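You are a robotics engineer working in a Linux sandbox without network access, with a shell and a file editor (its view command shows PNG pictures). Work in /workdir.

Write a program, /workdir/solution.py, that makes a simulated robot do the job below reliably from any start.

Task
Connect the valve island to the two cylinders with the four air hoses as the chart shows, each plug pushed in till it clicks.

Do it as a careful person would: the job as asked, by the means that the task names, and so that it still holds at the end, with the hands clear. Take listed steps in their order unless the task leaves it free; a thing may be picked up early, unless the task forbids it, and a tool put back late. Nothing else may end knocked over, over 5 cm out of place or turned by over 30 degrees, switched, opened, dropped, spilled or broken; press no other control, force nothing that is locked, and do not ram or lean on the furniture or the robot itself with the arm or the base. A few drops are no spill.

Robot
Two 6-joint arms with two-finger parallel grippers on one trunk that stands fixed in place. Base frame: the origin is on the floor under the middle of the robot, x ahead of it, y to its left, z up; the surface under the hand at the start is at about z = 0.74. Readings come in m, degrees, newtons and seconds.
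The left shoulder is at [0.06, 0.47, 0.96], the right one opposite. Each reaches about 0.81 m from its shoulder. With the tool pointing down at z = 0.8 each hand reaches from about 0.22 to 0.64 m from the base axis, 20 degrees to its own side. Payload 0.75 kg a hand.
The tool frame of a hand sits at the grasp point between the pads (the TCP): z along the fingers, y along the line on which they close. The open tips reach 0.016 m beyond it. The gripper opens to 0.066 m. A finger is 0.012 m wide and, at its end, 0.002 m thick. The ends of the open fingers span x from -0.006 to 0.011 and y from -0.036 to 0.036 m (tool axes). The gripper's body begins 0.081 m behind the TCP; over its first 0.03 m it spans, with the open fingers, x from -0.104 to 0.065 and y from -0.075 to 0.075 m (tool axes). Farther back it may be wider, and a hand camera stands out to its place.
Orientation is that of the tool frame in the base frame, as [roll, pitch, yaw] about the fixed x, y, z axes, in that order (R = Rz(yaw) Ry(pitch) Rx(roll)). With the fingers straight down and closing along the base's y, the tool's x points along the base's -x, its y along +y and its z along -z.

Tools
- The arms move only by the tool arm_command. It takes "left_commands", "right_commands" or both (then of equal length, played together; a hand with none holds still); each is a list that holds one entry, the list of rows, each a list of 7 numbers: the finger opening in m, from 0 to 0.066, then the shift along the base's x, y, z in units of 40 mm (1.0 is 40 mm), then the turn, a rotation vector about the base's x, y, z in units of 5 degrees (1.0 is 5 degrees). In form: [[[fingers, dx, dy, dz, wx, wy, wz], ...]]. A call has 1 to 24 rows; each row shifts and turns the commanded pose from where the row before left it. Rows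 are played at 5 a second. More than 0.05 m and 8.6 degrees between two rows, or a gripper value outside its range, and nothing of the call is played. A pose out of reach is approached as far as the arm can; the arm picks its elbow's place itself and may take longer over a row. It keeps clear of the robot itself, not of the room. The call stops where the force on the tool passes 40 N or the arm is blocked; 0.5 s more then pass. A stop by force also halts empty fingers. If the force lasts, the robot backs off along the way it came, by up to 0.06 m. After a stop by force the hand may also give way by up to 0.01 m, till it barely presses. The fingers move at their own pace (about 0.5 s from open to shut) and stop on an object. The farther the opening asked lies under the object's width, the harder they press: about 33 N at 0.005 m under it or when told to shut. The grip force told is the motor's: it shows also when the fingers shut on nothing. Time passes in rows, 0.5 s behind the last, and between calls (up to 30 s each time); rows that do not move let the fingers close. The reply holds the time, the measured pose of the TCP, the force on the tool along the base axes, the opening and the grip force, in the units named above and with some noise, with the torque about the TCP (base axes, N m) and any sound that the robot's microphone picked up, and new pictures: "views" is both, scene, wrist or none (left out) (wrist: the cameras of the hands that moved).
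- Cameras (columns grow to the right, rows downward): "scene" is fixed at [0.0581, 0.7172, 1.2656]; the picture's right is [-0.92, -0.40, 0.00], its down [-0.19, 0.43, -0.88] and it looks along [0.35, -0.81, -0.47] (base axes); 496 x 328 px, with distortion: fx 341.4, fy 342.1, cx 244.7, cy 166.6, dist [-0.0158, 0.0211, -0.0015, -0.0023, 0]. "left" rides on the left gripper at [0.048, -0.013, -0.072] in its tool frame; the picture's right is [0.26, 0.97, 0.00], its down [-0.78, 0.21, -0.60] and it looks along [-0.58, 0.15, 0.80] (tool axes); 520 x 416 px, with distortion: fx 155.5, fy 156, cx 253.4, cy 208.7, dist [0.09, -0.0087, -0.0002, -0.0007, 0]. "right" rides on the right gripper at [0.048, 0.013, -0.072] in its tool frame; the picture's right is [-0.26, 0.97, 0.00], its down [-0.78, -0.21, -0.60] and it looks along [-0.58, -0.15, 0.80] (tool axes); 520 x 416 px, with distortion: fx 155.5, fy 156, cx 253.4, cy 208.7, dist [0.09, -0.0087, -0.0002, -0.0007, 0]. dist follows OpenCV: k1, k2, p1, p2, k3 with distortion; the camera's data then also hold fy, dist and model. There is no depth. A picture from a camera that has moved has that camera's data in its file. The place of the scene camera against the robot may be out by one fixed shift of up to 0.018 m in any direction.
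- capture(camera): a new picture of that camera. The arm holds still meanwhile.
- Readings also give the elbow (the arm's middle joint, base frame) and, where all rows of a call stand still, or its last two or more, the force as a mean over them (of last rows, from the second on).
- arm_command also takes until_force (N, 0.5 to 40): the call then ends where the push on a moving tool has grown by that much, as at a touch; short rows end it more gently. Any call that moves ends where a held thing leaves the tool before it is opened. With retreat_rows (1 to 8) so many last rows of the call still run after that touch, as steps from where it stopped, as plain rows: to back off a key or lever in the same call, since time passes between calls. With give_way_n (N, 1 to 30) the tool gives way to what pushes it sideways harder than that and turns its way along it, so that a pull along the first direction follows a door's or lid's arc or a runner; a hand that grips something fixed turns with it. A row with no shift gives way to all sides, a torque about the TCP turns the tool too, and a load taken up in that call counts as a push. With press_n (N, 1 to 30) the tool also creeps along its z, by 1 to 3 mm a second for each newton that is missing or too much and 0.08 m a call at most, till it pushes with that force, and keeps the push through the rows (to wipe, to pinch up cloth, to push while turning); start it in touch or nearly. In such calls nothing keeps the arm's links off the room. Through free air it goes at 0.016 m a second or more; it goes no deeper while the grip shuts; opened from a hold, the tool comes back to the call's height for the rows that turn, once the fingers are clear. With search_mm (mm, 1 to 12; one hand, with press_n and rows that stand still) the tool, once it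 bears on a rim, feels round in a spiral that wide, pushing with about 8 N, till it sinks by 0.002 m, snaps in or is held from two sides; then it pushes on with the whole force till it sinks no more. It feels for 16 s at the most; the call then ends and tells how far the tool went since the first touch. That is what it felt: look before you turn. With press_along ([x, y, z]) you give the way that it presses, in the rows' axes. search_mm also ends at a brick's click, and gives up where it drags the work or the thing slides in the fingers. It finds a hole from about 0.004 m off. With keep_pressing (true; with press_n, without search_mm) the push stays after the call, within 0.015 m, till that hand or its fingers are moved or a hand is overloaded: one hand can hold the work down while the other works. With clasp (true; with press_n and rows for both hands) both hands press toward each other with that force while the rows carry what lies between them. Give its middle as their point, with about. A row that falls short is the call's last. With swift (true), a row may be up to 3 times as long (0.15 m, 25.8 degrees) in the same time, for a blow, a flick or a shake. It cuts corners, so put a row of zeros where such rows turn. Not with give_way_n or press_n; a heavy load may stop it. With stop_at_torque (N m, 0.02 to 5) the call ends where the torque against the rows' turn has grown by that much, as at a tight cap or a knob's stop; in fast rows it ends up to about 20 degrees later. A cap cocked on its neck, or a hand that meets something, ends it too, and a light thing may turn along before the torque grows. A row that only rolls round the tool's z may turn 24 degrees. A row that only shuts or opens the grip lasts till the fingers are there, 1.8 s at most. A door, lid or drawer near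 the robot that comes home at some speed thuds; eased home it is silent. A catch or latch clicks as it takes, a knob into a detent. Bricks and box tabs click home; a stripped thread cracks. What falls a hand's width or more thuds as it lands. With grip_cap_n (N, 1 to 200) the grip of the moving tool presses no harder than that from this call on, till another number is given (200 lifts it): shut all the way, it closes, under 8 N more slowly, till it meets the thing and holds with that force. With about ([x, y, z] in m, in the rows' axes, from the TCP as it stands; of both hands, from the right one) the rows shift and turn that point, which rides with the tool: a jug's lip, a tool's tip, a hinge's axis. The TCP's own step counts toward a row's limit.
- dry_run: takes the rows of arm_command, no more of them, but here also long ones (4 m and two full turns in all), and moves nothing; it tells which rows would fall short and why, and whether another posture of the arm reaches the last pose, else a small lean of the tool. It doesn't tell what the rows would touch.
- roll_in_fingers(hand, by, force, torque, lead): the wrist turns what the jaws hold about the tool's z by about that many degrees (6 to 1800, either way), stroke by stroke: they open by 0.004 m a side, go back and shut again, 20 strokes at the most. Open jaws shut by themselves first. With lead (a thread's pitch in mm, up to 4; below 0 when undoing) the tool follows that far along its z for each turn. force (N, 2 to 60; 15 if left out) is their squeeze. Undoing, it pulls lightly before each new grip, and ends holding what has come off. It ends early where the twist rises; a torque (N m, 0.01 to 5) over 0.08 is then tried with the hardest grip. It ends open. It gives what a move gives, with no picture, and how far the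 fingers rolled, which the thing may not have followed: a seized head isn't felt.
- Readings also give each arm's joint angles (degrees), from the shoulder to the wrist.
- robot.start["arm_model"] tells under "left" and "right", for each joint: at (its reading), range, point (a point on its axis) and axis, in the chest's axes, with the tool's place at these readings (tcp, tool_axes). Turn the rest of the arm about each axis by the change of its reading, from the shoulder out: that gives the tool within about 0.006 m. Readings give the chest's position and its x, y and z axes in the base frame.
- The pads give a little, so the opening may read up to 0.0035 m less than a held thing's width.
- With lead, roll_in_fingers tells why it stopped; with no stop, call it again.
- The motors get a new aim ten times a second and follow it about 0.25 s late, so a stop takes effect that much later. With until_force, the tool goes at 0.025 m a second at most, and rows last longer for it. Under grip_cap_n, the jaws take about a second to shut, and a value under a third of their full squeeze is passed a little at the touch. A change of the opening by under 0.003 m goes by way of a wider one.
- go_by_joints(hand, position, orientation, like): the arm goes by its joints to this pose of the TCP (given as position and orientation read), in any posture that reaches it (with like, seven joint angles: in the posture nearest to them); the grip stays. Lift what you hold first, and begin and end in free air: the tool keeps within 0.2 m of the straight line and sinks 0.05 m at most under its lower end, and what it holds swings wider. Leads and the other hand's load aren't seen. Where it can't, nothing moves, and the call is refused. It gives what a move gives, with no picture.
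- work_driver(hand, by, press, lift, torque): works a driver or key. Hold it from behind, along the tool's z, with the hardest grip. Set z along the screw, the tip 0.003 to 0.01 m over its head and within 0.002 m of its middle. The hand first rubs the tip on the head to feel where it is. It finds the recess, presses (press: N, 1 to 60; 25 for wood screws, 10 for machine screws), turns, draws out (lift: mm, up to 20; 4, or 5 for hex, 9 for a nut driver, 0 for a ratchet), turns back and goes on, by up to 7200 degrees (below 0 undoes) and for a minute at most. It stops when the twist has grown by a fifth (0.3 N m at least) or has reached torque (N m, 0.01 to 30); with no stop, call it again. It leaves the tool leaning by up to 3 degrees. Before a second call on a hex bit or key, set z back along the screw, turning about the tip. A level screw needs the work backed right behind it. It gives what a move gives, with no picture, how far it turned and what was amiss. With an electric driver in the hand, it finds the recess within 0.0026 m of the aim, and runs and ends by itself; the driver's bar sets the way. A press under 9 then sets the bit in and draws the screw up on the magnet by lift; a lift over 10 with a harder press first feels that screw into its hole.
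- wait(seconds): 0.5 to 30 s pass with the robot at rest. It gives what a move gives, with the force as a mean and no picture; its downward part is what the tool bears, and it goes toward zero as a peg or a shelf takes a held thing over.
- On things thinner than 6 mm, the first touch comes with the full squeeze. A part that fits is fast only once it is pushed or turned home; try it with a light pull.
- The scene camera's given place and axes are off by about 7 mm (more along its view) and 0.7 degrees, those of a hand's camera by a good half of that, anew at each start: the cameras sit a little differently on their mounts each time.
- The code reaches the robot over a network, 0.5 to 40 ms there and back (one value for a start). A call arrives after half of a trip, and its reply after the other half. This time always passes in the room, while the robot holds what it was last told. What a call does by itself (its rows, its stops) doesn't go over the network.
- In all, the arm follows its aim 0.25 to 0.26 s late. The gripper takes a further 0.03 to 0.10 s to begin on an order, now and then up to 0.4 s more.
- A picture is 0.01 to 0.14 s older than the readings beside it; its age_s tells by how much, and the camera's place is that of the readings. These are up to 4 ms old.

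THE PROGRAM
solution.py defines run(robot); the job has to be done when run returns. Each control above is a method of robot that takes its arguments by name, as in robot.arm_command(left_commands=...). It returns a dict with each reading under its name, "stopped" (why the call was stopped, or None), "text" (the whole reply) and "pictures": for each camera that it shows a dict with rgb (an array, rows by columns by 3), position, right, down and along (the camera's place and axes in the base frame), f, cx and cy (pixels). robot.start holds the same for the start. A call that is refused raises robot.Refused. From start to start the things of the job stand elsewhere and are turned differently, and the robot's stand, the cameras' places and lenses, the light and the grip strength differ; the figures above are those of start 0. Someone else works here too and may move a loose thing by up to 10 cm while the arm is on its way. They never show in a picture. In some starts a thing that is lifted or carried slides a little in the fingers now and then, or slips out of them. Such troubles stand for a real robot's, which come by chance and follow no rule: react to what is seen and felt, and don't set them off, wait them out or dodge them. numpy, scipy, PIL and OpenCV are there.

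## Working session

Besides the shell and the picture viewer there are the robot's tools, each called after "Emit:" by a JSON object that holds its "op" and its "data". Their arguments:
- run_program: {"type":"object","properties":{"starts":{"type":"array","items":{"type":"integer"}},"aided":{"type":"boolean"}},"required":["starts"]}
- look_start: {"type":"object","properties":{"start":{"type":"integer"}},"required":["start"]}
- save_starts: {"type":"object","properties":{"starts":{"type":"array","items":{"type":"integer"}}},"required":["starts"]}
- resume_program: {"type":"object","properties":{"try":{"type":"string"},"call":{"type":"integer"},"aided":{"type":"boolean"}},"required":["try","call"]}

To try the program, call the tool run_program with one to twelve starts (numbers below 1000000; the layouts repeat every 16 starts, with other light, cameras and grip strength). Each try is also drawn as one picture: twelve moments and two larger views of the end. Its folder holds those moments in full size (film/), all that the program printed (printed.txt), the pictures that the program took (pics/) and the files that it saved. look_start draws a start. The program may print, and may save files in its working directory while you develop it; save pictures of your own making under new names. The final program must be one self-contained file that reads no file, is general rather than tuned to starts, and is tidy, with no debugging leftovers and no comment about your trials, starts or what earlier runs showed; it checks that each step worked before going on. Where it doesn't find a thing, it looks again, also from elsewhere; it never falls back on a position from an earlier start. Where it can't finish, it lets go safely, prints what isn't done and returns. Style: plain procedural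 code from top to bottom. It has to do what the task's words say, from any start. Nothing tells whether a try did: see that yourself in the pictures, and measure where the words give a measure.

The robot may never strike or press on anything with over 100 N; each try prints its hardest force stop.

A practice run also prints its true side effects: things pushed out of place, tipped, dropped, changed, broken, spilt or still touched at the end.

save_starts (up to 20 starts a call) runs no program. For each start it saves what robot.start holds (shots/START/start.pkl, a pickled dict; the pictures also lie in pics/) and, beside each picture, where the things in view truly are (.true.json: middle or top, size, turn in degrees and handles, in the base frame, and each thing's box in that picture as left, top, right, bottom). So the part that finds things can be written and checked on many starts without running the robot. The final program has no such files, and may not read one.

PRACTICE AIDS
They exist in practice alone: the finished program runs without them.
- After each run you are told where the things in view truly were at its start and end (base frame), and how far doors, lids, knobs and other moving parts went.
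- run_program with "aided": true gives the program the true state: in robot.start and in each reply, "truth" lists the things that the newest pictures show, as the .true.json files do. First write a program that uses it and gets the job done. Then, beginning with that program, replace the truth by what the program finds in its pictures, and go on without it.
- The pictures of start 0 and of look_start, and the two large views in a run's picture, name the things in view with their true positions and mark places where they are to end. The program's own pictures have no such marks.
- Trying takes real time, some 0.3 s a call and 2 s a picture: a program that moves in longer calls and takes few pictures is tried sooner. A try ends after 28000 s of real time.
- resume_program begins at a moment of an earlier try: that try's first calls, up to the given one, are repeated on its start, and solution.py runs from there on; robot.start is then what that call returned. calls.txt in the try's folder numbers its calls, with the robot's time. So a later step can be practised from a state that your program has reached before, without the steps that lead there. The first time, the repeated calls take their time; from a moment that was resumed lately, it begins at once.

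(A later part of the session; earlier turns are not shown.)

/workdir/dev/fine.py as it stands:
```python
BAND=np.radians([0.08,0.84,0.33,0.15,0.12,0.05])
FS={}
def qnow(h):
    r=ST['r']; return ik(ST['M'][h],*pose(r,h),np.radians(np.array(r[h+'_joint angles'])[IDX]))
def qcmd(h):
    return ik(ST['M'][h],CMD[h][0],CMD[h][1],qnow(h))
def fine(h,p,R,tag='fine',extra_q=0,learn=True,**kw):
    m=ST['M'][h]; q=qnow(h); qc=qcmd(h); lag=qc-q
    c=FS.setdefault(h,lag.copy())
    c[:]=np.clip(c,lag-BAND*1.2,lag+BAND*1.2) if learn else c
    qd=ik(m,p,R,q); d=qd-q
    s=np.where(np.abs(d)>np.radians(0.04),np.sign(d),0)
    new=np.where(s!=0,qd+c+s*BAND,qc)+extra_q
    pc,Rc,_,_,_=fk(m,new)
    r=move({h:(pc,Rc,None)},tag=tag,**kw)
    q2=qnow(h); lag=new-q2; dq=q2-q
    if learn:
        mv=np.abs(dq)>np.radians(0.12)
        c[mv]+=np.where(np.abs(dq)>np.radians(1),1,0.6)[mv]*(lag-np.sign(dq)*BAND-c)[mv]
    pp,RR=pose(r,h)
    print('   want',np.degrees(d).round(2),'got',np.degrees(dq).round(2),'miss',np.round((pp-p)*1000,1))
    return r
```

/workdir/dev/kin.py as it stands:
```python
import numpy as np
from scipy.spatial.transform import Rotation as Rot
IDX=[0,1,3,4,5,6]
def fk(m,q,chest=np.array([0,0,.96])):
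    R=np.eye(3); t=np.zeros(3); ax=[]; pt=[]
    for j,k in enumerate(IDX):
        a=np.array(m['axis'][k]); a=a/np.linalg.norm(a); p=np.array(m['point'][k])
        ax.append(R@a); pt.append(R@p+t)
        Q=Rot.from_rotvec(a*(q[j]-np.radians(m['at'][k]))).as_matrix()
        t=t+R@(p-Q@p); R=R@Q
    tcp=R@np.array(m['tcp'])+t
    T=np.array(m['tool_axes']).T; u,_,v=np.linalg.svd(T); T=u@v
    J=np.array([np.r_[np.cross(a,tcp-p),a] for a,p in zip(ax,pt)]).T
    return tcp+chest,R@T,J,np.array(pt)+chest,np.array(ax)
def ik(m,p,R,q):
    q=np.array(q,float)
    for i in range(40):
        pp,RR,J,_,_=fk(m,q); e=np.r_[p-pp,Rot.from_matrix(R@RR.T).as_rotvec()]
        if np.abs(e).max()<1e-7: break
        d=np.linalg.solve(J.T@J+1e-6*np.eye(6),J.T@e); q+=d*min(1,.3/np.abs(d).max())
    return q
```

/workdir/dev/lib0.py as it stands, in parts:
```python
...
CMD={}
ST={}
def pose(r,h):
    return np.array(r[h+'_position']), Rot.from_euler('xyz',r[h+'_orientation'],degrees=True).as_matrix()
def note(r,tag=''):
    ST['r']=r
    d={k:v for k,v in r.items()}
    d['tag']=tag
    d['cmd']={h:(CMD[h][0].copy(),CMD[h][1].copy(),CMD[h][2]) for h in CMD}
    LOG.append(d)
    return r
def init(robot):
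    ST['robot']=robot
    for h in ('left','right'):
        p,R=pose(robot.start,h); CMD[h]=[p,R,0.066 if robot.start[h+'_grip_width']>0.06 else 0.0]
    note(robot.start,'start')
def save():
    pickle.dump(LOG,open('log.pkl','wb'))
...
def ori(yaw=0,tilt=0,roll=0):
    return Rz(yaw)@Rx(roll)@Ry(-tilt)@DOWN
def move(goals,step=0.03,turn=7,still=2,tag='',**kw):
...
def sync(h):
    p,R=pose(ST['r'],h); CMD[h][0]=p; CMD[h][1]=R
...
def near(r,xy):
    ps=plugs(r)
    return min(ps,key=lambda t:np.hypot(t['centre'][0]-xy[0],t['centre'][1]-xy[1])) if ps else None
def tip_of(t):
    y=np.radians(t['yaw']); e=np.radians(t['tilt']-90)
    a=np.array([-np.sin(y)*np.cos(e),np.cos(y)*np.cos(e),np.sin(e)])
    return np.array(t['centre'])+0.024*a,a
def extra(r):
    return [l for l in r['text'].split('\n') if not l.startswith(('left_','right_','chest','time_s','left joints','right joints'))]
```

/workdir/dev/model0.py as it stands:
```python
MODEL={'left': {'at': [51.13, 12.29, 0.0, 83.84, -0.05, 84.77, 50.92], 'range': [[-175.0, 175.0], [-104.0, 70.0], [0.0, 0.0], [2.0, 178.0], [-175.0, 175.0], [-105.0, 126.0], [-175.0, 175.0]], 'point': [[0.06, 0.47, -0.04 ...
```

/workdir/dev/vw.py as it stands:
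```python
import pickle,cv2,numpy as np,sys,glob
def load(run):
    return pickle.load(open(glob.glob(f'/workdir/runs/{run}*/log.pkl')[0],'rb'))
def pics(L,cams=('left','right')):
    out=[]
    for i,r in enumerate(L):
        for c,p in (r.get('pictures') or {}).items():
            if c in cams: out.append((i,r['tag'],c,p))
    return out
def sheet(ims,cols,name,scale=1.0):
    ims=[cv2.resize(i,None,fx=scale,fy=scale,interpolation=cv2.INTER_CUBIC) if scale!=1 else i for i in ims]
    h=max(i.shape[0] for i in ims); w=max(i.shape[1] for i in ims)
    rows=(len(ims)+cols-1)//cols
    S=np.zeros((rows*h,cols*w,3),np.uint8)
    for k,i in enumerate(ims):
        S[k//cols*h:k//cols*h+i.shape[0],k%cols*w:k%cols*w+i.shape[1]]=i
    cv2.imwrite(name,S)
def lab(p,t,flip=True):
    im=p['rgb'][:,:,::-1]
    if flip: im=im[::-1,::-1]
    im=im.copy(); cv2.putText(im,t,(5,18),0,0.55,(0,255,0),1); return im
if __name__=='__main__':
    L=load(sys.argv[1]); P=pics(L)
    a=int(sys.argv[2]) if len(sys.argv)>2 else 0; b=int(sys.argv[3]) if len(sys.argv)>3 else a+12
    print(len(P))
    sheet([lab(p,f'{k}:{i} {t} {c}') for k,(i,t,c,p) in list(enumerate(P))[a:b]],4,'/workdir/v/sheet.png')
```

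Emit:
{"op": "resume_program", "data": {"try": "runs/009_start0", "call": 25, "aided": true}}

```text
start 0: the program ran to its end; ended at 59 s after 6 calls; force stops 2, the hardest at 48 N; side effects: yellow hose a is still touched; yellow hose b is still touched; picture: runs/010_start0/film.png
truly, at the start (base frame, m): blue hose middle [0.417, -0.058, 0.744]; hose plug middle [0.418, 0.232, 0.748], turned 0.0 degrees; hose plug middle [0.417, -0.348, 0.748], turned 180.0 degrees; yellow hose middle [0.346, 0.045, 0.748]; hose plug middle [0.324, 0.318, 0.748], turned 20.0 degrees; hose plug middle [0.222, -0.194, 0.748], turned 133.0 degrees; blue hose middle [0.355, -0.09, 0.746]; hose plug middle [0.286, 0.19, 0.748], turned 21.0 degrees; hose plug middle [0.37, -0.377, 0.748], turned 171.0 degrees; yellow hose middle [0.301, -0.003, 0.744]; hose plug middle [0.384, 0.274, 0.748], turned -14.0 degrees; hose plug middle [0.26, -0.285, 0.748], turned -177.0 degrees; air line chart middle [0.726, 0.056, 0.898], turned -97.0 degrees
truly, at the end (base frame, m): blue hose middle [0.417, -0.058, 0.744]; hose plug middle [0.418, 0.232, 0.748], turned 0.0 degrees; hose plug middle [0.417, -0.348, 0.748], turned 180.0 degrees; yellow hose middle [0.238, 0.046, 0.75]; hose plug middle [0.424, 0.182, 0.77], turned -90.0 degrees; hose plug middle [0.24, -0.208, 0.748], turned -161.0 degrees; blue hose middle [0.353, -0.09, 0.746]; hose plug middle [0.285, 0.189, 0.748], turned 18.0 degrees; yellow hose middle [0.327, -0.016, 0.754]; hose plug middle [0.377, 0.247, 0.748], turned -17.0 degrees; hose plug middle [0.455, -0.18, 0.788], turned -91.0 degrees; air line chart middle [0.726, 0.056, 0.898], turned -97.0 degrees
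t 46.8 tip [ 3.  -0.4 -0.2] -91.0 92 tcp [0.4397, -0.1886, 0.7984] [179.9, 20.1, 177.8] [2.0, 2.5, -6.7] None []
t 49.3 tip [ 9.   0.8 -0.3] -88.0 87 tcp [0.4463, -0.1881, 0.8012] [180.0, 19.4, 177.5] [-16.0, -10.1, 0.2] None []
t 51.8 tip [13.   0.8 -0.3] -88.0 87 tcp [0.4504, -0.1876, 0.8012] [-179.8, 19.2, 177.7] [-20.4, -12.8, 2.3] None ['heard: snap']
t 54.4 tip [14.  0.  0.] -90.0 90 tcp [0.4524, -0.187, 0.7996] [-179.4, 18.5, 177.7] [-27.3, -16.6, 8.3] None []
t 56.9 tip [14.  0.  0.] -90.0 90 tcp [0.4585, -0.187, 0.7978] [-179.2, 18.2, 177.9] [-33.3, -19.0, 7.9] None []
t 57.8 tip [14.  0.  0.] -90.0 90 tcp [0.4583, -0.1873, 0.7981] [-178.9, 17.8, 177.8] [-0.5, -0.7, 5.1] stopped in row 2 (right hand): the force on the tool passed its limit at 40 N (the readings are from after the stop); the commanded pose is now the measured one ['stops so far: 1, the hardest at 40 N', 'stopped in row 2 (right hand): the force on the tool passed its limit at 40 N (the readings are from after the stop); the commanded pose is now the measured one']
t 59.1 tip [14.  -0.4  0. ] -91.0 90 tcp [0.458, -0.1866, 0.798] [-178.1, 16.1, 177.2] [-0.2, 0.0, 5.6] stopped in row 5 (right hand): the force on the tool passed its limit at 48 N (the readings are from after the stop); the commanded pose is now the measured one ['stops so far: 2, the hardest at 48 N', 'stopped in row 5 (right hand): the force on the tool passed its limit at 48 N (the readings are from after the stop); the commanded pose is now the measured one']
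```

```bash
cd /workdir; sed -i "s/    print('   want'/    if not ST.get('quiet'): print('   want'/" dev/fine.py; cat > dev/e6.py <<'E'
def run(robot):
    init(robot); ST['quiet']=1
    ST['M']=MODEL
    h='right'
    port=np.array([0.467,-0.180,0.788])
    def rep(r,tag=''):
        ST['r']=r
        t=near(r,pose(r,h)[0]); tip,a=tip_of(t)
        print(tag,'t',r['time_s'],'tip',np.round((tip-port)*1000,1),t['yaw'],t['tilt'],'tcp',r[h+'_position'],r.get(h+'_contact_force'),extra(r))
        return tip
    try:
        CMD[h]=[np.array([0.42,-0.175,0.785]),ori(0,20),0.0]
        R=ori(-2,20)
        r=fine(h,pose(ST['r'],h)[0]+[0,0,0.01],R,tag='level',views='wrist')
        for off in ((0,0),(2,0),(-2,0),(0,2),(0,-2),(3.5,0),(-3.5,0),(0,3.5),(0,-3.5)):
            goal=port+[-0.004,off[0]/1000,off[1]/1000]
            for i in range(4):
                t=near(r,pose(r,h)[0]); tip,a=tip_of(t); e=goal-tip
                if np.abs(e[1:]).max()<0.0011 and abs(e[0])<0.002: break
                r=fine(h,pose(r,h)[0]+e,R,views='wrist',still=0)
            rep(r,'off %s'%(off,))
            p0=pose(r,h)[0]
            r=robot.arm_command(right_commands=[[[0,0,0,0,0,0,0]]*3],press_n=6,press_along=[1,0,0],search_mm=5,views='wrist'); note(r,'search'); tip=rep(r,'  ->')
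            if 'snap' in r['text']: break
            sync(h)
            r=move({h:(pose(r,h)[0]-[0.02,0,0],R,None)},views='wrist',tag='back'); FS.clear()
    finally:
        save()
E
cat dev/lib0.py dev/kin.py dev/model0.py dev/fine.py dev/e6.py > solution.py
```

```text
(no output)
```

Emit:
{"op": "resume_program", "data": {"try": "runs/004_start0", "call": 16, "aided": true}}

```text
start 0: the program ran to its end; ended at 224 s after 50 calls; force stops 0; side effects: yellow hose a is still touched; yellow hose b is still touched; picture: runs/011_start0/film.png
truly, at the start (base frame, m): blue hose middle [0.417, -0.058, 0.744]; hose plug middle [0.418, 0.232, 0.748], turned 0.0 degrees; hose plug middle [0.417, -0.348, 0.748], turned 180.0 degrees; yellow hose middle [0.346, 0.045, 0.748]; hose plug middle [0.324, 0.318, 0.748], turned 20.0 degrees; hose plug middle [0.222, -0.194, 0.748], turned 133.0 degrees; blue hose middle [0.355, -0.09, 0.746]; hose plug middle [0.286, 0.19, 0.748], turned 21.0 degrees; hose plug middle [0.37, -0.377, 0.748], turned 171.0 degrees; yellow hose middle [0.301, -0.003, 0.744]; hose plug middle [0.384, 0.274, 0.748], turned -14.0 degrees; hose plug middle [0.26, -0.285, 0.748], turned -177.0 degrees; air line chart middle [0.726, 0.056, 0.898], turned -97.0 degrees
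truly, at the end (base frame, m): blue hose middle [0.418, -0.058, 0.744]; hose plug middle [0.418, 0.232, 0.748], turned 0.0 degrees; hose plug middle [0.417, -0.348, 0.748], turned 179.0 degrees; yellow hose middle [0.237, 0.045, 0.748]; hose plug middle [0.424, 0.182, 0.769], turned -90.0 degrees; hose plug middle [0.239, -0.209, 0.748], turned -158.0 degrees; blue hose middle [0.351, -0.091, 0.746]; hose plug middle [0.285, 0.191, 0.748], turned 17.0 degrees; yellow hose middle [0.326, -0.014, 0.747]; hose plug middle [0.378, 0.248, 0.748], turned -19.0 degrees; hose plug middle [0.446, -0.189, 0.775], turned -111.0 degrees; air line chart middle [0.726, 0.056, 0.898], turned -97.0 degrees
90.0 91 tcp [0.4345, -0.1892, 0.7965] [-0.2, -0.9, -4.5] []
  -> t 56.9 tip [-2.   4.3  5. ] -87.0 90 tcp [0.4419, -0.1847, 0.8035] [-14.8, 0.9, 3.3] ['the right tool went since the first touch: [0.0044, -0.0013, 0.0013]']
off (2, 0) t 60.2 tip [-3.   3.   0.8] -90.0 92 tcp [0.4399, -0.1853, 0.7982] [1.0, 1.5, 1.3] []
  -> t 78.0 tip [-1.3  1.2  0.8] -92.0 99 tcp [0.4438, -0.1849, 0.7947] [-17.0, -2.5, -1.1] ['the right tool went since the first touch: [0.0028, -0.0009, 0.0022]']
off (-2, 0) t 82.3 tip [-2.7 -4.5 -0. ] -96.0 102 tcp [0.4433, -0.1903, 0.7927] [1.6, 2.0, -0.1] []
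  -> t 98.0 tip [ 0.8 -3.8  0. ] -97.0 107 tcp [0.4488, -0.1888, 0.7914] [-2.3, -0.6, 1.4] ['the right tool went since the first touch: [0.0058, 0.0001, 0.001]', 'stopped in row 3 (right hand): it sank and bears again, or is held from two sides; the commanded pose is now the measured one']
off (0, 2) t 101.3 tip [-2.8  0.1  2.2] -100.0 110 tcp [0.4453, -0.1839, 0.792] [-5.7, -4.3, 2.4] []
  -> t 118.6 tip [-3.3  0.1  6.7] -104.0 122 tcp [0.4497, -0.182, 0.7919] [-14.0, 1.9, -2.1] ['the right tool went since the first touch: [0.0045, -0.0007, 0.0022]']
off (0, -2) t 122.7 tip [-2.6 -5.3  0.4] -111.0 133 tcp [0.4545, -0.1874, 0.7829] [-11.1, -12.0, 13.1] []
  -> t 139.4 tip [-1.  -5.5  1. ] -109.0 135 tcp [0.4586, -0.1878, 0.7829] [-9.1, -1.6, 8.2] ['the right tool went since the first touch: [0.004, -0.0008, 0.0004]']
off (3.5, 0) t 142.7 tip [-4.5  4.  -0.6] -110.0 133 tcp [0.4547, -0.1781, 0.7814] [-5.7, -5.4, 3.0] []
  -> t 160.1 tip [-3.6  4.7 -0.3] -108.0 134 tcp [0.4575, -0.1772, 0.7806] [-12.1, -1.0, 0.3] ['the right tool went since the first touch: [0.0028, -0.0008, 0.0011]']
off (-3.5, 0) t 163.4 tip [-3.9 -4.2 -0.3] -111.0 134 tcp [0.4573, -0.1862, 0.7809] [-0.2, -0.5, 4.7] []
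  -> t 180.9 tip [-3.9 -6.9  2.7] -109.0 131 tcp [0.4582, -0.1881, 0.7839] [-18.6, -1.3, 0.7] ['the right tool went since the first touch: [0.0015, -0.0053, 0.0057]']
off (0, 3.5) t 184.9 tip [-4.3  8.3  4.3] -110.0 136 tcp [0.4582, -0.1743, 0.7841] [-0.7, 3.2, -5.6] []
  -> t 202.2 tip [-5.1  9.1  2.3] -107.0 136 tcp [0.4583, -0.1734, 0.7825] [-19.7, -3.9, 2.5] ['the right tool went since the first touch: [-0.0005, -0.0005, -0.0031]']
off (0, -3.5) t 206.3 tip [-4.5  2.  -4.6] -110.0 133 tcp [0.4581, -0.1804, 0.7757] [-11.4, -6.5, 8.6] []
  -> t 223.0 tip [-3.7 -3.6 -2.6] -107.0 127 tcp [0.4582, -0.185, 0.7788] [-18.2, 2.9, 2.0] ['the right tool went since the first touch: [0.0001, -0.006, 0.0032]']
```

```bash
cd /workdir; tail -8 runs/010_start0/calls.txt; cat > dev/e7.py <<'E'
def run(robot):
    init(robot); ST['quiet']=1
    ST['M']=MODEL
    h='right'; m=MODEL[h]
    try:
        r=robot.arm_command(right_commands=[[[0,0,0,0,0,0,0]]*3],press_n=1,press_along=[1,0,0]); note(r,'relax')
        # a force stop would reset the command; here the command is tracked by its changes only
        q0=qnow(h); CMD[h][0],CMD[h][1]=fk(m,q0)[:2]
        rng=np.random.default_rng(0)
        for j in range(6):
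            for s in (1,-1):
                dq=np.zeros(6); dq[j]=np.radians(s*[2.0,3.0,2.0,2.5,1.5,1.5][j])
                p,R=fk(m,q0+dq)[:2]
                r=move({h:(p,R,None)},still=5,step=0.01,turn=2,tag='j%d%+d'%(j,s))
                print(j,s,np.degrees(qnow(h)-q0).round(2),r.get(h+'_mean force'),r[h+'_moment'],r['stopped'])
            p,R=fk(m,q0)[:2]
            r=move({h:(p,R,None)},still=5,step=0.01,turn=2,tag='zero')
    finally:
        save()
E
cat dev/lib0.py dev/kin.py dev/model0.py dev/fine.py dev/e7.py > solution.py
```

```text
24 44.0 s arm_command
25 46.8 s arm_command
26 49.3 s arm_command
27 51.8 s arm_command
28 54.4 s arm_command
29 56.9 s arm_command
30 57.8 s arm_command
31 59.1 s arm_command
```

Emit:
{"op": "resume_program", "data": {"try": "runs/010_start0", "call": 27, "aided": true}}

```text
start 0: the program ran to its end; ended at 89 s after 19 calls; force stops 0; side effects: yellow hose a is still touched; yellow hose b is still touched; picture: runs/012_start0/film.png
truly, at the start (base frame, m): blue hose middle [0.417, -0.058, 0.744]; hose plug middle [0.418, 0.232, 0.748], turned 0.0 degrees; hose plug middle [0.417, -0.348, 0.748], turned 180.0 degrees; yellow hose middle [0.346, 0.045, 0.748]; hose plug middle [0.324, 0.318, 0.748], turned 20.0 degrees; hose plug middle [0.222, -0.194, 0.748], turned 133.0 degrees; blue hose middle [0.355, -0.09, 0.746]; hose plug middle [0.286, 0.19, 0.748], turned 21.0 degrees; hose plug middle [0.37, -0.377, 0.748], turned 171.0 degrees; yellow hose middle [0.301, -0.003, 0.744]; hose plug middle [0.384, 0.274, 0.748], turned -14.0 degrees; hose plug middle [0.26, -0.285, 0.748], turned -177.0 degrees; air line chart middle [0.726, 0.056, 0.898], turned -97.0 degrees
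truly, at the end (base frame, m): blue hose middle [0.417, -0.058, 0.744]; hose plug middle [0.418, 0.232, 0.748], turned 0.0 degrees; hose plug middle [0.417, -0.348, 0.748], turned 180.0 degrees; yellow hose middle [0.238, 0.047, 0.749]; hose plug middle [0.424, 0.182, 0.769], turned -90.0 degrees; hose plug middle [0.24, -0.208, 0.748], turned -160.0 degrees; blue hose middle [0.353, -0.09, 0.746]; hose plug middle [0.285, 0.189, 0.748], turned 18.0 degrees; yellow hose middle [0.328, -0.016, 0.755]; hose plug middle [0.377, 0.247, 0.748], turned -17.0 degrees; hose plug middle [0.455, -0.18, 0.789], turned -88.0 degrees; air line chart middle [0.726, 0.056, 0.898], turned -97.0 degrees
0 1 [ 0.06 -0.04  0.08 -0.26  0.02 -0.  ] [-0.1, -3.69, -2.21] [-0.14, 0.19, -0.23] None
0 -1 [ 0.04 -0.04  0.22 -0.5  -0.36  0.29] [-7.19, 2.16, -0.05] [-0.16, 0.07, -0.02] None
1 1 [-0.06  0.35  0.18 -0.48 -0.69 -0.11] [-10.34, -6.26, 17.07] [-0.14, -0.06, -0.12] None
1 -1 [-0.08 -0.1   0.17  0.01 -0.31 -0.35] [4.9, 4.69, -20.9] [0.11, 0.07, 0.05] None
2 1 [-0.12 -0.51  1.15 -0.96 -1.57 -0.69] [11.18, 9.2, -4.81] [0.01, 0.03, 0.0] None
2 -1 [-0.01 -0.11 -0.08  0.1   0.17 -0.13] [-18.25, -13.5, -8.1] [0.05, 0.09, -0.02] None
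3 1 [-0.37 -0.22  0.09  1.31 -0.42 -0.02] [1.21, 0.76, -1.77] [-0.2, -0.05, -0.07] None
3 -1 [ 0.26 -0.2   0.46 -1.76 -0.38 -0.05] [-5.17, -1.45, -6.76] [0.13, 0.12, -0.22] None
4 1 [ 0.08 -0.2   0.16 -0.61  0.07 -0.86] [1.77, 1.9, -11.44] [0.17, -0.08, 0.14] None
4 -1 [-0.1  -0.22  0.33 -0.13 -0.65  0.22] [-8.33, -5.22, 2.1] [-0.2, 0.18, -0.3] None
5 1 [-0.03 -0.25  0.41 -0.38 -0.66  0.97] [-1.36, -0.61, -4.69] [-0.11, 0.15, -0.08] None
5 -1 [-0.09 -0.23  0.33 -0.24 -0.5  -1.18] [-3.78, -1.14, -3.01] [-0.14, 0.02, -0.19] None
```

```bash
cd /workdir; cat > dev/stiff3.py <<'E'
import sys; sys.path.insert(0,'dev')
from vw import *; from kin import *; from model0 import MODEL
np.set_printoptions(precision=2,suppress=True,linewidth=200)
def data(run,h):
    L=load(run); m=MODEL[h]; A=[];T=[]
    for r in L:
        if h+'_mean force' not in r or r['tag'] in('start','relax'): continue
        p=np.array(r[h+'_position']); R=Rot.from_euler('xyz',r[h+'_orientation'],degrees=True).as_matrix()
        q=ik(m,p,R,np.radians(np.array(r[h+'_joint angles'])[IDX])); qc=ik(m,r['cmd'][h][0],r['cmd'][h][1],q)
        J=fk(m,q)[2]; tau=-J.T@np.r_[r[h+'_mean force'],r[h+'_moment']]
        A.append(qc-q); T.append(tau)
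    return np.array(A),np.array(T)
A,T=data('012','right')
for a,t in zip(A,T): print(np.degrees(a),t)
for j in range(6):
    c=np.polyfit(A[:,j],T[:,j],1); print(j,c,np.std(T[:,j]-np.polyval(c,A[:,j])))
E
python3 dev/stiff3.py
```

```text
[ 1.94  0.04 -0.08  0.26 -0.02  0.  ] [ 1.64 -1.7  -1.81 -0.03 -0.99 -0.17]
[-2.04  0.04 -0.22  0.5   0.36 -0.29] [-2.85 -0.82 -1.7  -0.77 -0.5   0.04]
[-0.03  0.1  -0.23  0.34  0.24  0.05] [-0.09 -3.64 -4.43 -0.57 -1.55  0.  ]
[ 0.06  2.65 -0.18  0.48  0.69  0.11] [-0.34  6.22  0.    0.03 -1.64 -0.07]
[ 0.08 -2.9  -0.17 -0.01  0.31  0.35] [-0.51 -8.94 -3.11 -0.61  0.65  0.01]
[ 0.06  0.17 -0.33  0.32  0.52  0.14] [-0.4  -2.01 -1.08 -0.23  0.04 -0.  ]
[0.12 0.51 0.85 0.96 1.57 0.69] [-0.46 -0.02  4.26  0.31  2.47 -0.  ]
[ 0.01  0.11 -1.92 -0.1  -0.17  0.13] [  0.16  -7.51 -10.97  -1.27  -4.39  -0.04]
[ 0.04  0.14 -0.07  0.02  0.08  0.04] [-0.63 -0.6  -0.77 -0.35 -0.36 -0.15]
[ 0.37  0.22 -0.09  1.19  0.42  0.02] [ 0.11 -0.72 -0.04  0.1   0.04 -0.  ]
[-0.26  0.2  -0.46 -0.74  0.38  0.05] [-0.67 -4.01 -3.72 -0.94 -0.97 -0.25]
[-0.04  0.24 -0.37  0.74  0.45  0.18] [-0.09 -2.11 -2.39 -0.27 -0.85 -0.  ]
[-0.08  0.2  -0.16  0.61  1.43  0.86] [-0.39 -4.9  -1.97 -0.32  0.35  0.07]
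[ 0.1   0.22 -0.33  0.13 -0.85 -0.22] [-0.   -0.8  -3.43 -0.57 -1.98 -0.21]
[ 0.01  0.23 -0.36  0.44  0.55 -0.18] [-0.11 -3.21 -3.54 -0.59 -1.11 -0.12]
[ 0.03  0.25 -0.41  0.38  0.66  0.53] [-0.06 -2.66 -2.03 -0.32 -0.59 -0.04]
[ 0.09  0.23 -0.33  0.24  0.5  -0.32] [-0.43 -2.12 -2.32 -0.45 -0.85 -0.13]
[ 0.08  0.26 -0.35  0.22  0.52  0.44] [-0.08 -3.05 -3.04 -0.36 -0.85 -0.01]
0 [64.49 -0.32] 0.2328696675711092
1 [153.55  -2.8 ] 1.8075602854564878
2 [312.11  -0.76] 1.0212623347409668
3 [36.59 -0.61] 0.2601077900188805
4 [98.36 -1.46] 0.9781455373467909
5 [ 8.31 -0.08] 0.07527210965566829
```

```bash
cd /workdir; cat >> dev/stiff3.py <<'E'
X=np.c_[A,np.ones(len(A))]
W=np.linalg.lstsq(X,T,rcond=None)[0]; print(W.T); print((T-X@W).std(0))
E
python3 dev/stiff3.py | tail -7; python3 - <<'E'
import pickle
L=pickle.load(open('/workdir/runs/012_start0/log.pkl','rb'))
print(L[9]['text'])
E
```

```text
[[ 63.35   2.98 -19.59  11.81 -10.6   18.03  -0.46]
 [-19.67 153.16 197.75  43.3  -99.58 -49.03  -1.18]
 [ -3.68  27.47 284.77  36.82  21.88  -3.64  -1.34]
 [ 10.8    5.17  23.99  19.83  -1.6    7.37  -0.42]
 [ -5.62 -25.89 109.88   5.23  48.84   9.86  -0.51]
 [ -2.62  -1.61  -3.84   8.58   1.47   6.03  -0.15]]
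[0.15 0.86 0.81 0.09 0.31 0.04]
time_s: 70.4
left_position: [0.4267, 0.1779, 0.7773]
left_orientation: [179.3, -0.5, 179.4]
left_contact_force: [-0.8, 0.8, 0.4]
left_mean force: [-0.57, 0.9, 0.21]
left_moment: [-0.03, 0.01, 0.03]
left_grip_width: 0.0165
left_gripper_force: 33.1
left_joint angles: [38.7, 38.3, 0.0, 88.9, -0.3, 53.7, 38.2]
left_elbow: [0.2419, 0.3251, 1.1578]
right_position: [0.4514, -0.1879, 0.8015]
right_orientation: [179.9, 19.7, 177.3]
right_contact_force: [-19.2, -12.8, -7.7]
right_mean force: [-18.25, -13.5, -8.1]
right_moment: [0.05, 0.09, -0.02]
right_grip_width: 0.0144
right_gripper_force: 33.4
right_joint angles: [41.3, 31.0, 0.0, 100.0, -23.0, 36.7, 61.0]
right_elbow: [0.2139, -0.334, 1.186]
right joints allow a turn about the tool's z of: [110.0, -230.0]
chest position: [-0.0002, -0.0, 0.9599]
chest axes: [[1.0, 0.0, 0.0001], [0.0, 1.0, 0.0002], [-0.0001, -0.0002, 1.0]]
```

```bash
cd /workdir; cat > dev/e8.py <<'E'
def run(robot):
    init(robot); ST['quiet']=1
    ST['M']=MODEL
    h='right'; m=MODEL[h]
    port=np.array([0.465,-0.180,0.788])
    def tipof(r):
        t=near(r,pose(r,h)[0]); tip,a=tip_of(t); return tip,t
    try:
        CMD[h]=[np.array([0.42,-0.175,0.785]),ori(0,20),0.0]
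        R=ori(-2,20)
        r=move({h:([0.42,-0.187,0.80],R,None)},views='wrist')
        tip,t=tipof(r); arm=tip-pose(r,h)[0]
        goal=port-[0.003,0,0]-arm   # TCP
        q=qnow(h)
        qg=ik(m,goal,R,q); dq=ik(m,goal+[0.01,0,0],R,q)-qg; print('dq per 10mm',np.degrees(dq).round(2))
        sg=np.sign(dq)
        def stroke(qc,extra=0,**kw):
            back=qc-1.5*dq-sg*(2*BAND+np.radians(0.3))
            p,Rb=fk(m,back)[:2]; move({h:(p,Rb,None)},still=0,step=0.02)
            p,Rb=fk(m,qc+extra*dq)[:2]; return move({h:(p,Rb,None)},still=0,step=0.005,**kw)
        off=sg*BAND
        for i in range(5):
            r=stroke(qg+off,views='wrist'); miss=qg-qnow(h); off=off+miss
            tip,t=tipof(r); print('miss',np.round((pose(r,h)[0]-goal)*1000,1),np.degrees(miss).round(2),'tip',np.round((tip-port)*1000,1),t['yaw'],t['tilt'])
        for d in ((0,0),(1.5,0),(-1.5,0),(0,1.5),(0,-1.5),(2.5,0),(-2.5,0),(0,2.5),(0,-2.5),(3.5,0),(-3.5,0),(0,3.5),(0,-3.5)):
            g=goal+[0,d[0]/1000,d[1]/1000]; qg=ik(m,g,R,q)
            r=stroke(qg+off,views='wrist'); tip,t=tipof(r); p0=pose(r,h)[0]
            p,Rb=fk(m,qg+off+1.1*dq)[:2]; r=move({h:(p,Rb,None)},still=0,step=0.004,views='wrist'); tip2,t=tipof(r)
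            print(d,'miss',np.round((p0-g)*1000,1),'tip',np.round((tip-port)*1000,1),'->',np.round((tip2-port)*1000,1),t['yaw'],t['tilt'],'went',np.round((pose(r,h)[0]-p0)*1000,1),r[h+'_contact_force'])
            p,Rb=fk(m,qg+off-0.8*dq-sg*BAND*2)[:2]; move({h:(p,Rb,None)},still=0,step=0.005)
    finally:
        save()
E
cat dev/lib0.py dev/kin.py dev/model0.py dev/fine.py dev/e8.py > solution.py
```

```text
(no output)
```

Emit:
{"op": "resume_program", "data": {"try": "runs/004_start0", "call": 16, "aided": true}}

```text
start 0: the program ran to its end; ended at 114 s after 63 calls; force stops 0; side effects: yellow hose a is still touched; yellow hose b is still touched; picture: runs/013_start0/film.png
truly, at the start (base frame, m): blue hose middle [0.417, -0.058, 0.744]; hose plug middle [0.418, 0.232, 0.748], turned 0.0 degrees; hose plug middle [0.417, -0.348, 0.748], turned 180.0 degrees; yellow hose middle [0.346, 0.045, 0.748]; hose plug middle [0.324, 0.318, 0.748], turned 20.0 degrees; hose plug middle [0.222, -0.194, 0.748], turned 133.0 degrees; blue hose middle [0.355, -0.09, 0.746]; hose plug middle [0.286, 0.19, 0.748], turned 21.0 degrees; hose plug middle [0.37, -0.377, 0.748], turned 171.0 degrees; yellow hose middle [0.301, -0.003, 0.744]; hose plug middle [0.384, 0.274, 0.748], turned -14.0 degrees; hose plug middle [0.26, -0.285, 0.748], turned -177.0 degrees; air line chart middle [0.726, 0.056, 0.898], turned -97.0 degrees
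truly, at the end (base frame, m): blue hose middle [0.417, -0.058, 0.744]; hose plug middle [0.418, 0.232, 0.748], turned 0.0 degrees; hose plug middle [0.417, -0.348, 0.748], turned 180.0 degrees; yellow hose middle [0.238, 0.047, 0.749]; hose plug middle [0.424, 0.182, 0.769], turned -90.0 degrees; hose plug middle [0.24, -0.208, 0.748], turned -161.0 degrees; blue hose middle [0.353, -0.09, 0.746]; hose plug middle [0.285, 0.189, 0.748], turned 18.0 degrees; yellow hose middle [0.319, -0.016, 0.748]; hose plug middle [0.377, 0.247, 0.748], turned -16.0 degrees; hose plug middle [0.431, -0.181, 0.786], turned -92.0 degrees; air line chart middle [0.726, 0.056, 0.898], turned -97.0 degrees
dq per 10mm [-0.92  1.01 -1.94  0.8   0.57 -1.74]
miss [-3.9 -3.7 -8.4] [ 0.08 -0.78 -0.42 -0.31  0.02 -0.05] tip [-7. -4. -8.] -90.0 90
miss [ 0.1 -0.2 -1. ] [ 0.15 -0.15  0.11 -0.54  0.    1.05] tip [-3.  -0.6  0.4] -89.0 91
miss [0.2 0.  0.8] [-0.1   0.01  0.16  0.28 -0.39 -0.76] tip [-3.   0.   1.4] -90.0 91
miss [-0.6 -0.1 -1. ] [ 0.06 -0.05 -0.11 -0.34  0.2   0.68] tip [-3.   0.4  0.4] -89.0 91
miss [ 0.1 -0.3 -0.1] [-0.03 -0.01 -0.03  0.27 -0.02 -0.54] tip [-3.   0.   1.8] -90.0 92
(0, 0) miss [-0.4 -0.9  0. ] tip [-4.  -0.6  1.8] -> [4.  0.  0.4] -90.0 91 went [ 7.9  1.1 -0.9] [-11.4, -7.0, 3.8]
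(1.5, 0) miss [-1.2 -0.7 -0.3] tip [-4.   1.4  0.4] -> [-0.   3.4 -1.6] -89.0 91 went [ 4.2  3.  -2.3] [-13.0, -7.5, 2.2]
(-1.5, 0) miss [-0.7 -1.  -1. ] tip [-4.  -1.6  0.4] -> [ 4.   0.4 -0.6] -89.0 91 went [ 8.   2.6 -0.3] [-10.7, -5.3, 4.3]
(0, 1.5) miss [-0.3 -0.6 -0.5] tip [-3.  -0.6  2.8] -> [ 4.   0.  -0.6] -90.0 91 went [ 7.1  0.8 -2.2] [-9.4, -7.8, 3.7]
(0, -1.5) miss [-0.2 -0.5 -0.5] tip [-3.  -0.6 -1.2] -> [-0.1  0.  -1.9] -90.0 95 went [ 4.   1.3 -3. ] [-13.2, -9.3, 4.9]
(2.5, 0) miss [-0.1 -0.3 -1.8] tip [-3.2  2.   2.9] -> [-0.2  3.   0.9] -90.0 97 went [ 3.7  1.4 -2.2] [-13.1, -8.1, 5.8]
(-2.5, 0) miss [-0.8 -1.  -1.8] tip [-4.2 -3.   3.3] -> [ 2.8 -0.6 -0.1] -89.0 97 went [ 7.1  3.  -2.6] [-8.7, -5.7, 0.4]
(0, 2.5) miss [-0.2 -0.4 -2.4] tip [-4.2  0.   3.9] -> [-0.1  1.4  1.5] -89.0 96 went [ 4.   2.2 -2.4] [-11.5, -7.3, 4.0]
(0, -2.5) miss [-0.2 -0.6 -2.5] tip [-3.2 -1.  -0.7] -> [ 1.6 -0.4 -0.4] -91.0 101 went [ 5.7  1.  -1.8] [-10.8, -7.0, 4.0]
(3.5, 0) miss [-0.7 -0.1 -3.1] tip [-4.4  3.   3.6] -> [-0.4  4.   1.2] -90.0 100 went [ 4.5  1.6 -1.8] [-11.9, -7.0, 2.5]
(-3.5, 0) miss [ 0.2 -0.5 -2.4] tip [-3.4 -4.   4.6] -> [ 1.6 -1.   0.6] -90.0 101 went [ 5.8  3.3 -3.2] [-6.4, -4.6, 0.4]
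(0, 3.5) miss [-1.  -1.4 -3.6] tip [-5.4 -1.   6.2] -> [0.6 1.  3.2] -90.0 100 went [ 5.4  2.8 -3. ] [-11.3, -6.9, 1.9]
(0, -3.5) miss [ 0.  -0.7 -3.7] tip [-3.4 -1.  -0.8] -> [ 2.2 -1.8  0.2] -92.0 105 went [ 7.   0.4 -1.7] [-10.4, -7.4, 2.9]
```

```bash
cd /workdir; head -8 runs/013_start0/printed.txt
```

```text
dq per 10mm [-0.92  1.01 -1.94  0.8   0.57 -1.74]
miss [-3.9 -3.7 -8.4] [ 0.08 -0.78 -0.42 -0.31  0.02 -0.05] tip [-7. -4. -8.] -90.0 90
miss [ 0.1 -0.2 -1. ] [ 0.15 -0.15  0.11 -0.54  0.    1.05] tip [-3.  -0.6  0.4] -89.0 91
miss [0.2 0.  0.8] [-0.1   0.01  0.16  0.28 -0.39 -0.76] tip [-3.   0.   1.4] -90.0 91
miss [-0.6 -0.1 -1. ] [ 0.06 -0.05 -0.11 -0.34  0.2   0.68] tip [-3.   0.4  0.4] -89.0 91
miss [ 0.1 -0.3 -0.1] [-0.03 -0.01 -0.03  0.27 -0.02 -0.54] tip [-3.   0.   1.8] -90.0 92
(0, 0) miss [-0.4 -0.9  0. ] tip [-4.  -0.6  1.8] -> [4.  0.  0.4] -90.0 91 went [ 7.9  1.1 -0.9] [-11.4, -7.0, 3.8]
(1.5, 0) miss [-1.2 -0.7 -0.3] tip [-4.   1.4  0.4] -> [-0.   3.4 -1.6] -89.0 91 went [ 4.2  3.  -2.3] [-13.0, -7.5, 2.2]
```

```bash
cd /workdir; cat > dev/hyst2.py <<'E'
import sys; sys.path.insert(0,'dev')
from vw import *; from kin import *
import pickle
np.set_printoptions(precision=2,suppress=True,linewidth=200)
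L=pickle.load(open('runs/007_start5/log.pkl','rb')); M=L[0]['arm_model']
h='right'; m=M[h]; prev=None
for r in L[1:]:
    p=np.array(r[h+'_position']); R=Rot.from_euler('xyz',r[h+'_orientation'],degrees=True).as_matrix()
    q=ik(m,p,R,np.radians(np.array(r[h+'_joint angles'])[IDX])); qc=ik(m,r['cmd'][h][0],r['cmd'][h][1],q)
    if prev is not None: print(r['tag'].ljust(7),np.degrees(q-prev),np.degrees(qc-q), np.array(r[h+'_joint angles'])[IDX]-np.degrees(q))
    prev=q
E
python3 dev/hyst2.py | cut -c1-130
```

```text
s0.00   [ 0.    0.1   0.09 -0.13 -0.18  0.15] [-0.34  1.19  0.03 -0.97 -1.23  0.95] [-0.03 -0.04  0.04 -0.06  0.02  0.02]
s0.25   [ 0.18  0.24  0.1  -0.05 -0.12  0.37] [-0.27  1.19  0.18 -0.67 -1.36  0.83] [-0.01  0.02 -0.06 -0.11  0.04  0.15]
s0.50   [ 0.03  0.25  0.22  0.93 -0.36 -0.53] [-0.05  1.19  0.21 -1.36 -1.25  1.61] [ 0.06 -0.04  0.02 -0.05 -0.01  0.07]
s0.75   [ 0.2   0.19  0.35 -0.25 -0.41  0.69] [ 0.    1.25  0.12 -0.86 -1.09  1.17] [-0.04 -0.02  0.08 -0.1  -0.1   0.08]
s1.00   [ 0.06  0.27  0.09  0.6  -0.02 -0.22] [ 0.19  1.24  0.28 -1.2  -1.32  1.63] [-0.    0.01 -0.01  0.01 -0.07  0.  ]
s1.25   [ 0.37  0.31  0.29 -0.34 -0.29  0.66] [ 0.07  1.18  0.23 -0.61 -1.28  1.22] [ 0.03  0.   -0.01 -0.05  0.02  0.04]
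s1.50   [ 0.06  0.29  0.26  1.25 -0.32 -0.49] [ 0.26  1.13  0.22 -1.62 -1.2   1.96] [-0.03  0.01  0.03 -0.    0.04  0.03]
s1.75   [ 0.31  0.17  0.45 -0.13 -0.43  0.31] [ 0.2   1.21  0.02 -1.24 -1.02  1.9 ] [-0.04  0.04 -0.02 -0.08 -0.03  0.12]
s2.00   [ 0.16  0.26  0.09  0.07 -0.19  0.05] [ 0.29  1.2   0.18 -1.06 -1.08  2.1 ] [-0.   -0.02  0.09 -0.05 -0.03 -0.03]
s1.75   [ 0.05  0.01  0.02  0.52  0.16 -0.51] [-0.01  0.95 -0.09 -1.84 -0.99  2.36] [-0.05 -0.03  0.07  0.03 -0.1   0.08]
s1.50   [-0.23 -0.    0.03 -0.44  0.04 -0.02] [-0.03  0.7  -0.37 -1.65 -0.79  2.13] [ 0.08 -0.02  0.04 -0.14  0.06  0.2 ]
s1.25   [-0.44  0.   -0.24  0.13  0.4  -0.66] [ 0.16  0.45 -0.38 -2.03 -0.94  2.54] [ 0.02 -0.02 -0.02 -0.07  0.06  0.16]
s1.00   [-0.02  0.02 -0.19 -0.98  0.26  0.54] [-0.07  0.18 -0.44 -1.3  -0.96  1.75] [ 0.03 -0.05  0.07  0.01 -0.01 -0.08]
s0.75   [-0.36  0.   -0.33 -0.02  0.43 -0.48] [ 0.04 -0.08 -0.36 -1.54 -1.13  1.98] [-0.   -0.05 -0.    0.13 -0.03 -0.21]
s0.50   [-0.26 -0.08 -0.13 -0.28  0.11 -0.22] [ 0.05 -0.25 -0.49 -1.5  -0.99  1.94] [0.05 0.03 0.02 0.01 0.06 0.01]
s0.25   [-0.18 -0.23 -0.54  0.28  0.69 -0.54] [-0.03 -0.26 -0.2  -2.04 -1.43  2.24] [-0.07 -0.04  0.06 -0.07 -0.13 -0.05]
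s0.00   [-0.01 -0.29  0.   -1.05  0.02  0.59] [-0.27 -0.23 -0.45 -1.24 -1.2   1.4 ] [-0.06  0.05 -0.04 -0.03 -0.05 -0.03]
s-0.25  [-0.51 -0.35 -0.37  0.42  0.38 -1.06] [-0.01 -0.13 -0.33 -1.9  -1.33  2.21] [ 0.05 -0.    0.03 -0.14 -0.03  0.23]
s-0.50  [-0.31 -0.15 -0.28 -0.19  0.2  -0.2 ] [ 0.05 -0.23 -0.3  -1.97 -1.28  2.16] [ 0.06  0.05  0.01 -0.06  0.07  0.03]
s-0.75  [-0.08 -0.13 -0.19 -0.85  0.11  0.43] [-0.12 -0.35 -0.36 -1.37 -1.13  1.48] [ 0.04 -0.03 -0.   -0.01  0.16 -0.  ]
s-1.00  [-0.51 -0.28 -0.56  0.65  0.56 -1.58] [ 0.14 -0.32 -0.05 -2.27 -1.44  2.81] [ 0.04 -0.04  0.06 -0.16 -0.09  0.07]
s-1.25  [-0.04 -0.34  0.01 -1.09 -0.19  0.59] [-0.07 -0.22 -0.31 -1.43 -1.    1.97] [-0.01  0.    0.05  0.13 -0.01 -0.11]
s-1.50  [-0.39 -0.27 -0.2   0.34  0.4  -0.75] [ 0.07 -0.21 -0.36 -2.03 -1.16  2.47] [-0.02 -0.03  0.05 -0.01 -0.01  0.04]
s-1.75  [-0.07 -0.27 -0.17 -0.63  0.3   0.31] [-0.11 -0.19 -0.44 -1.65 -1.2   1.91] [-0.05  0.04  0.02  0.01 -0.1  -0.07]
s-2.00  [-0.16 -0.24 -0.26 -0.55  0.17 -0.12] [-0.2  -0.2  -0.43 -1.34 -1.12  1.78] [ 0.01 -0.03 -0.02 -0.03  0.03  0.05]
s-1.75  [-0.01 -0.01 -0.04  0.09  0.03  0.09] [ 0.06  0.06 -0.15 -1.18 -1.4   1.94] [ 0.02 -0.01  0.01 -0.02 -0.    0.06]
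s-1.50  [ 0.11 -0.06  0.01  0.59 -0.08  0.04] [ 0.21  0.37  0.09 -1.52 -1.57  2.15] [ 0.01  0.04  0.   -0.01 -0.12 -0.08]
s-1.25  [ 0.44  0.01  0.15 -0.38 -0.41  1.16] [ 0.01  0.6   0.19 -0.89 -1.41  1.24] [-0.03  0.03 -0.05  0.07 -0.01 -0.04]
s-1.00  [ 0.11  0.03  0.17  0.7  -0.32 -0.01] [ 0.15  0.82  0.27 -1.34 -1.33  1.5 ] [ 0.06 -0.   -0.02  0.07  0.01 -0.03]
s-0.75  [ 0.08 -0.02  0.16  0.5  -0.14 -0.43] [ 0.33  1.1   0.37 -1.59 -1.44  2.18] [-0.02  0.02  0.03 -0.03 -0.05  0.1 ]
s-0.50  [ 0.42  0.04  0.47 -0.12 -0.43  0.86] [ 0.16  1.31  0.15 -1.22 -1.26  1.57] [-0.03 -0.01  0.06 -0.01 -0.01  0.04]
s-0.25  [ 0.25  0.47  0.16  0.43 -0.14  0.15] [ 0.17  1.09  0.24 -1.4  -1.37  1.67] [ 0.02  0.02  0.    0.06  0.02 -0.01]
s0.00   [ 0.45  0.14  0.24 -0.24 -0.05  0.61] [-0.03  1.2   0.25 -0.91 -1.57  1.31] [-0.03 -0.02 -0.04  0.    0.08 -0.02]
s0.25   [ 0.18  0.31  0.28  0.11 -0.51  0.46] [ 0.04  1.15  0.23 -0.77 -1.31  1.11] [-0.   -0.03 -0.01 -0.11  0.09  0.12]
s0.50   [ 0.02  0.18  0.11  1.2  -0.26 -1.08] [ 0.27  1.22  0.37 -1.72 -1.3   2.44] [-0.03 -0.01  0.08 -0.01 -0.05  0.01]
s0.75   [ 0.35  0.31  0.26 -0.25 -0.14  0.74] [ 0.17  1.16  0.36 -1.22 -1.4   1.95] [ 0.02 -0.01  0.02  0.04  0.09 -0.03]
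s1.00   [ 0.16  0.19  0.38  0.11 -0.49  0.52] [ 0.26  1.22  0.23 -1.08 -1.17  1.68] [-0.04  0.    0.04 -0.07 -0.02 -0.06]
s1.25   [ 0.31  0.38 -0.    0.78  0.   -0.14] [ 0.19  1.1   0.49 -1.62 -1.42  2.07] [ 0.05  0.02  0.05 -0.25 -0.02  0.29]
s1.50   [ 0.25  0.22  0.52 -0.16 -0.43  0.59] [ 0.2   1.12  0.21 -1.21 -1.24  1.73] [ 0.11 -0.    0.02 -0.1   0.11  0.2 ]
s1.75   [ 0.4   0.07  0.49 -0.57 -0.45  1.26] [ 0.05  1.3  -0.03 -0.39 -1.04  0.72] [ 0.01  0.02  0.03  0.07  0.06 -0.17]
s2.00   [ 0.19  0.36  0.02  0.79  0.01 -0.36] [ 0.11  1.19  0.2  -0.93 -1.3   1.33] [ 0.02 -0.03  0.01 -0.02  0.05  0.1 ]
s0.00   [-1.79 -0.82 -1.11 -1.49  1.63 -2.12] [-0.1   0.01 -0.69 -1.44 -0.93  1.45] [ 0.01 -0.01  0.02  0.07 -0.09 -0.08]
s2.00   [ 1.56  0.73  1.06  1.79 -1.74  1.04] [ 0.34  1.29  0.25 -1.23 -1.19  2.41] [ 0.04  0.06 -0.04 -0.02  0.05  0.08]
s-2.00  [-3.86 -2.59 -3.05 -3.46  3.61 -3.71] [ 0.2  -0.12 -0.7  -1.78 -0.8   2.12] [ 0.01  0.05  0.01  0.04  0.04 -0.01]
s2.00   [ 4.09  2.52  2.76  3.39 -2.95  4.13] [ 0.11  1.36  0.54 -1.16 -1.85  1.99] [ 0.01  0.04  0.05 -0.05 -0.    0.06]
s-2.00  [-3.97 -2.45 -3.65 -2.73  3.93 -4.84] [ 0.07 -0.19  0.19 -2.44 -1.78  2.84] [-0.02 -0.02 -0.   -0.03  0.07 -0.1 ]
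s0.00   [ 1.93  0.21  1.64  1.03 -1.92  2.37] [ 0.14  1.6   0.55 -1.47 -1.86  2.46] [ 0.05 -0.02  0.06 -0.16 -0.01  0.23]
s0.00   [-0.    0.08  0.05  0.02 -0.04  0.1 ] [ 0.15  1.52  0.49 -1.49 -1.82  2.36] [ 0.05 -0.01  0.   -0.17  0.03  0.23]
s0.00   [ 0.01  0.    0.02 -0.02 -0.02  0.03] [ 0.14  1.52  0.47 -1.46 -1.8   2.33] [ 0.04 -0.01 -0.02 -0.15  0.05  0.2 ]
```

```bash
cd /workdir; cat > dev/hyst3.py <<'E'
import sys; sys.path.insert(0,'dev')
from vw import *; from kin import *
import pickle
np.set_printoptions(precision=2,suppress=True,linewidth=200)
L=pickle.load(open('runs/007_start5/log.pkl','rb')); M=L[0]['arm_model']
for r in L[14:44]:
    o=[]
    for h in ('right','left'):
        p=np.array(r[h+'_position']); R=Rot.from_euler('xyz',r[h+'_orientation'],degrees=True).as_matrix()
        o+= [(p-r['cmd'][h][0])*1000,np.degrees(Rot.from_matrix(R@r['cmd'][h][1].T).as_rotvec())]
    print(r['tag'].ljust(7),*o)
E
python3 dev/hyst3.py
```

```text
s1.00   [-6.11 -2.28 -1.89] [-0.66  1.29  0.52] [-6.98  4.71 -8.84] [0.98 1.23 0.05]
s0.75   [-6.48 -3.16 -3.46] [-0.81  1.64  0.41] [-6.58  4.55 -9.75] [1.14 1.3  0.08]
s0.50   [-7.24 -3.51 -5.05] [-0.87  1.79  0.43] [ -7.57   5.04 -11.98] [1.49 1.56 0.27]
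s0.25   [-7.28 -2.52 -4.47] [-0.82  2.04  0.28] [ -7.04   4.79 -13.03] [ 1.75  1.42 -0.17]
s0.00   [-8.  -2.2 -4.9] [-0.96  1.79  0.37] [ -7.2   5.6 -14.2] [ 1.61  1.59 -0.04]
s-0.25  [-7.4  -2.75 -4.15] [-0.8   1.95  0.36] [ -6.94   5.27 -13.39] [ 1.67  1.56 -0.05]
s-0.50  [-7.19 -2.86 -4.73] [-0.74  2.    0.22] [ -7.37   5.69 -14.29] [ 1.71  1.63 -0.06]
s-0.75  [-7.26 -2.45 -5.52] [-0.86  1.85  0.22] [ -6.28   4.68 -13.71] [ 1.57  1.7  -0.14]
s-1.00  [-6.31 -2.6  -4.54] [-0.79  2.11  0.49] [ -6.88   4.42 -13.05] [ 1.8   1.67 -0.09]
s-1.25  [-6.34 -1.92 -4.47] [-0.8   1.66  0.62] [ -7.26   5.02 -14.71] [ 1.65  1.85 -0.08]
s-1.50  [-7.25 -2.6  -5.03] [-0.72  2.01  0.49] [ -7.32   4.48 -14.68] [ 1.76  1.42 -0.16]
s-1.75  [-7.83 -2.26 -5.2 ] [-0.81  1.96  0.39] [ -6.46   5.   -13.57] [ 1.7   1.6  -0.13]
s-2.00  [-7.5  -1.78 -5.09] [-0.9   1.81  0.59] [ -6.48   5.08 -14.38] [ 1.54  1.68 -0.13]
s-1.75  [-5.03 -3.16 -2.  ] [-0.99  1.46  0.51] [ -3.16   6.   -10.37] [1.41 1.21 0.17]
s-1.50  [-3.45 -3.    0.97] [-0.7   1.21  0.29] [-1.32  5.68 -6.68] [1.28 0.83 0.16]
s-1.25  [-1.84 -1.52  3.53] [-0.49  0.57  0.12] [-1.76  3.72 -3.31] [1.07 0.66 0.01]
s-1.00  [-0.91 -1.2   5.26] [-0.1   0.42 -0.07] [-0.88  3.12 -0.85] [0.75 0.49 0.03]
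s-0.75  [ 0.14 -1.65  7.38] [-0.08  0.26  0.19] [-0.98  2.38  0.99] [0.43 0.12 0.15]
s-0.50  [-0.39 -1.06  8.07] [0.03 0.01 0.09] [0.33 2.59 3.11] [ 0.38 -0.16  0.37]
s-0.25  [-0.6  -1.05  6.85] [-0.03  0.25  0.03] [0.26 2.87 3.11] [ 0.43 -0.03  0.02]
s0.00   [-0.7 -0.7  7.7] [-0.28  0.1   0.2 ] [0.2 2.2 3.7] [0.47 0.1  0.07]
s0.25   [ 0.02 -0.72  7.43] [-0.15 -0.05  0.11] [-0.44  1.79  2.47] [ 0.41 -0.07  0.18]
s0.50   [ 0.66 -0.41  8.15] [0.08 0.09 0.45] [0.43 3.04 2.32] [0.45 0.06 0.42]
s0.75   [ 0.62 -0.66  7.84] [-0.15  0.04  0.43] [-0.58  1.65  2.35] [ 0.48 -0.1   0.06]
s1.00   [ 0.99 -1.08  7.91] [ 0.   -0.12  0.24] [0.92 2.41 3.16] [ 0.41 -0.07  0.07]
s1.25   [0.98 0.03 7.76] [0.06 0.13 0.22] [0.83 2.44 4.25] [0.43 0.07 0.1 ]
s1.50   [ 0.28 -0.92  6.99] [-0.06  0.08  0.24] [-0.75  2.52  2.83] [0.45 0.   0.12]
s1.75   [ 0.1  -1.05  7.5 ] [-0.09 -0.28  0.1 ] [0.89 3.36 4.09] [0.27 0.04 0.49]
s2.00   [ 0.33 -0.73  7.39] [-0.1  -0.03  0.16] [-0.17  3.66  4.12] [ 0.37 -0.01  0.34]
s0.00   [-8.2 -2.9 -4.3] [-0.67  1.7   0.17] [ -6.6   7.7 -14.3] [1.71 1.49 0.09]
```

```bash
cd /workdir; python3 - <<'E'
import sys; sys.path.insert(0,'dev')
from vw import *
ims=[]
for s in (3,7,12):
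    r=pickle.load(open(f'shots/{s}/start.pkl','rb'))
    for c in ('left','right'): ims.append(lab(r['pictures'][c],f'{s} {c}'))
sheet(ims,2,'v/sheet.png',1.3)
E
```

```text
(no output)
```

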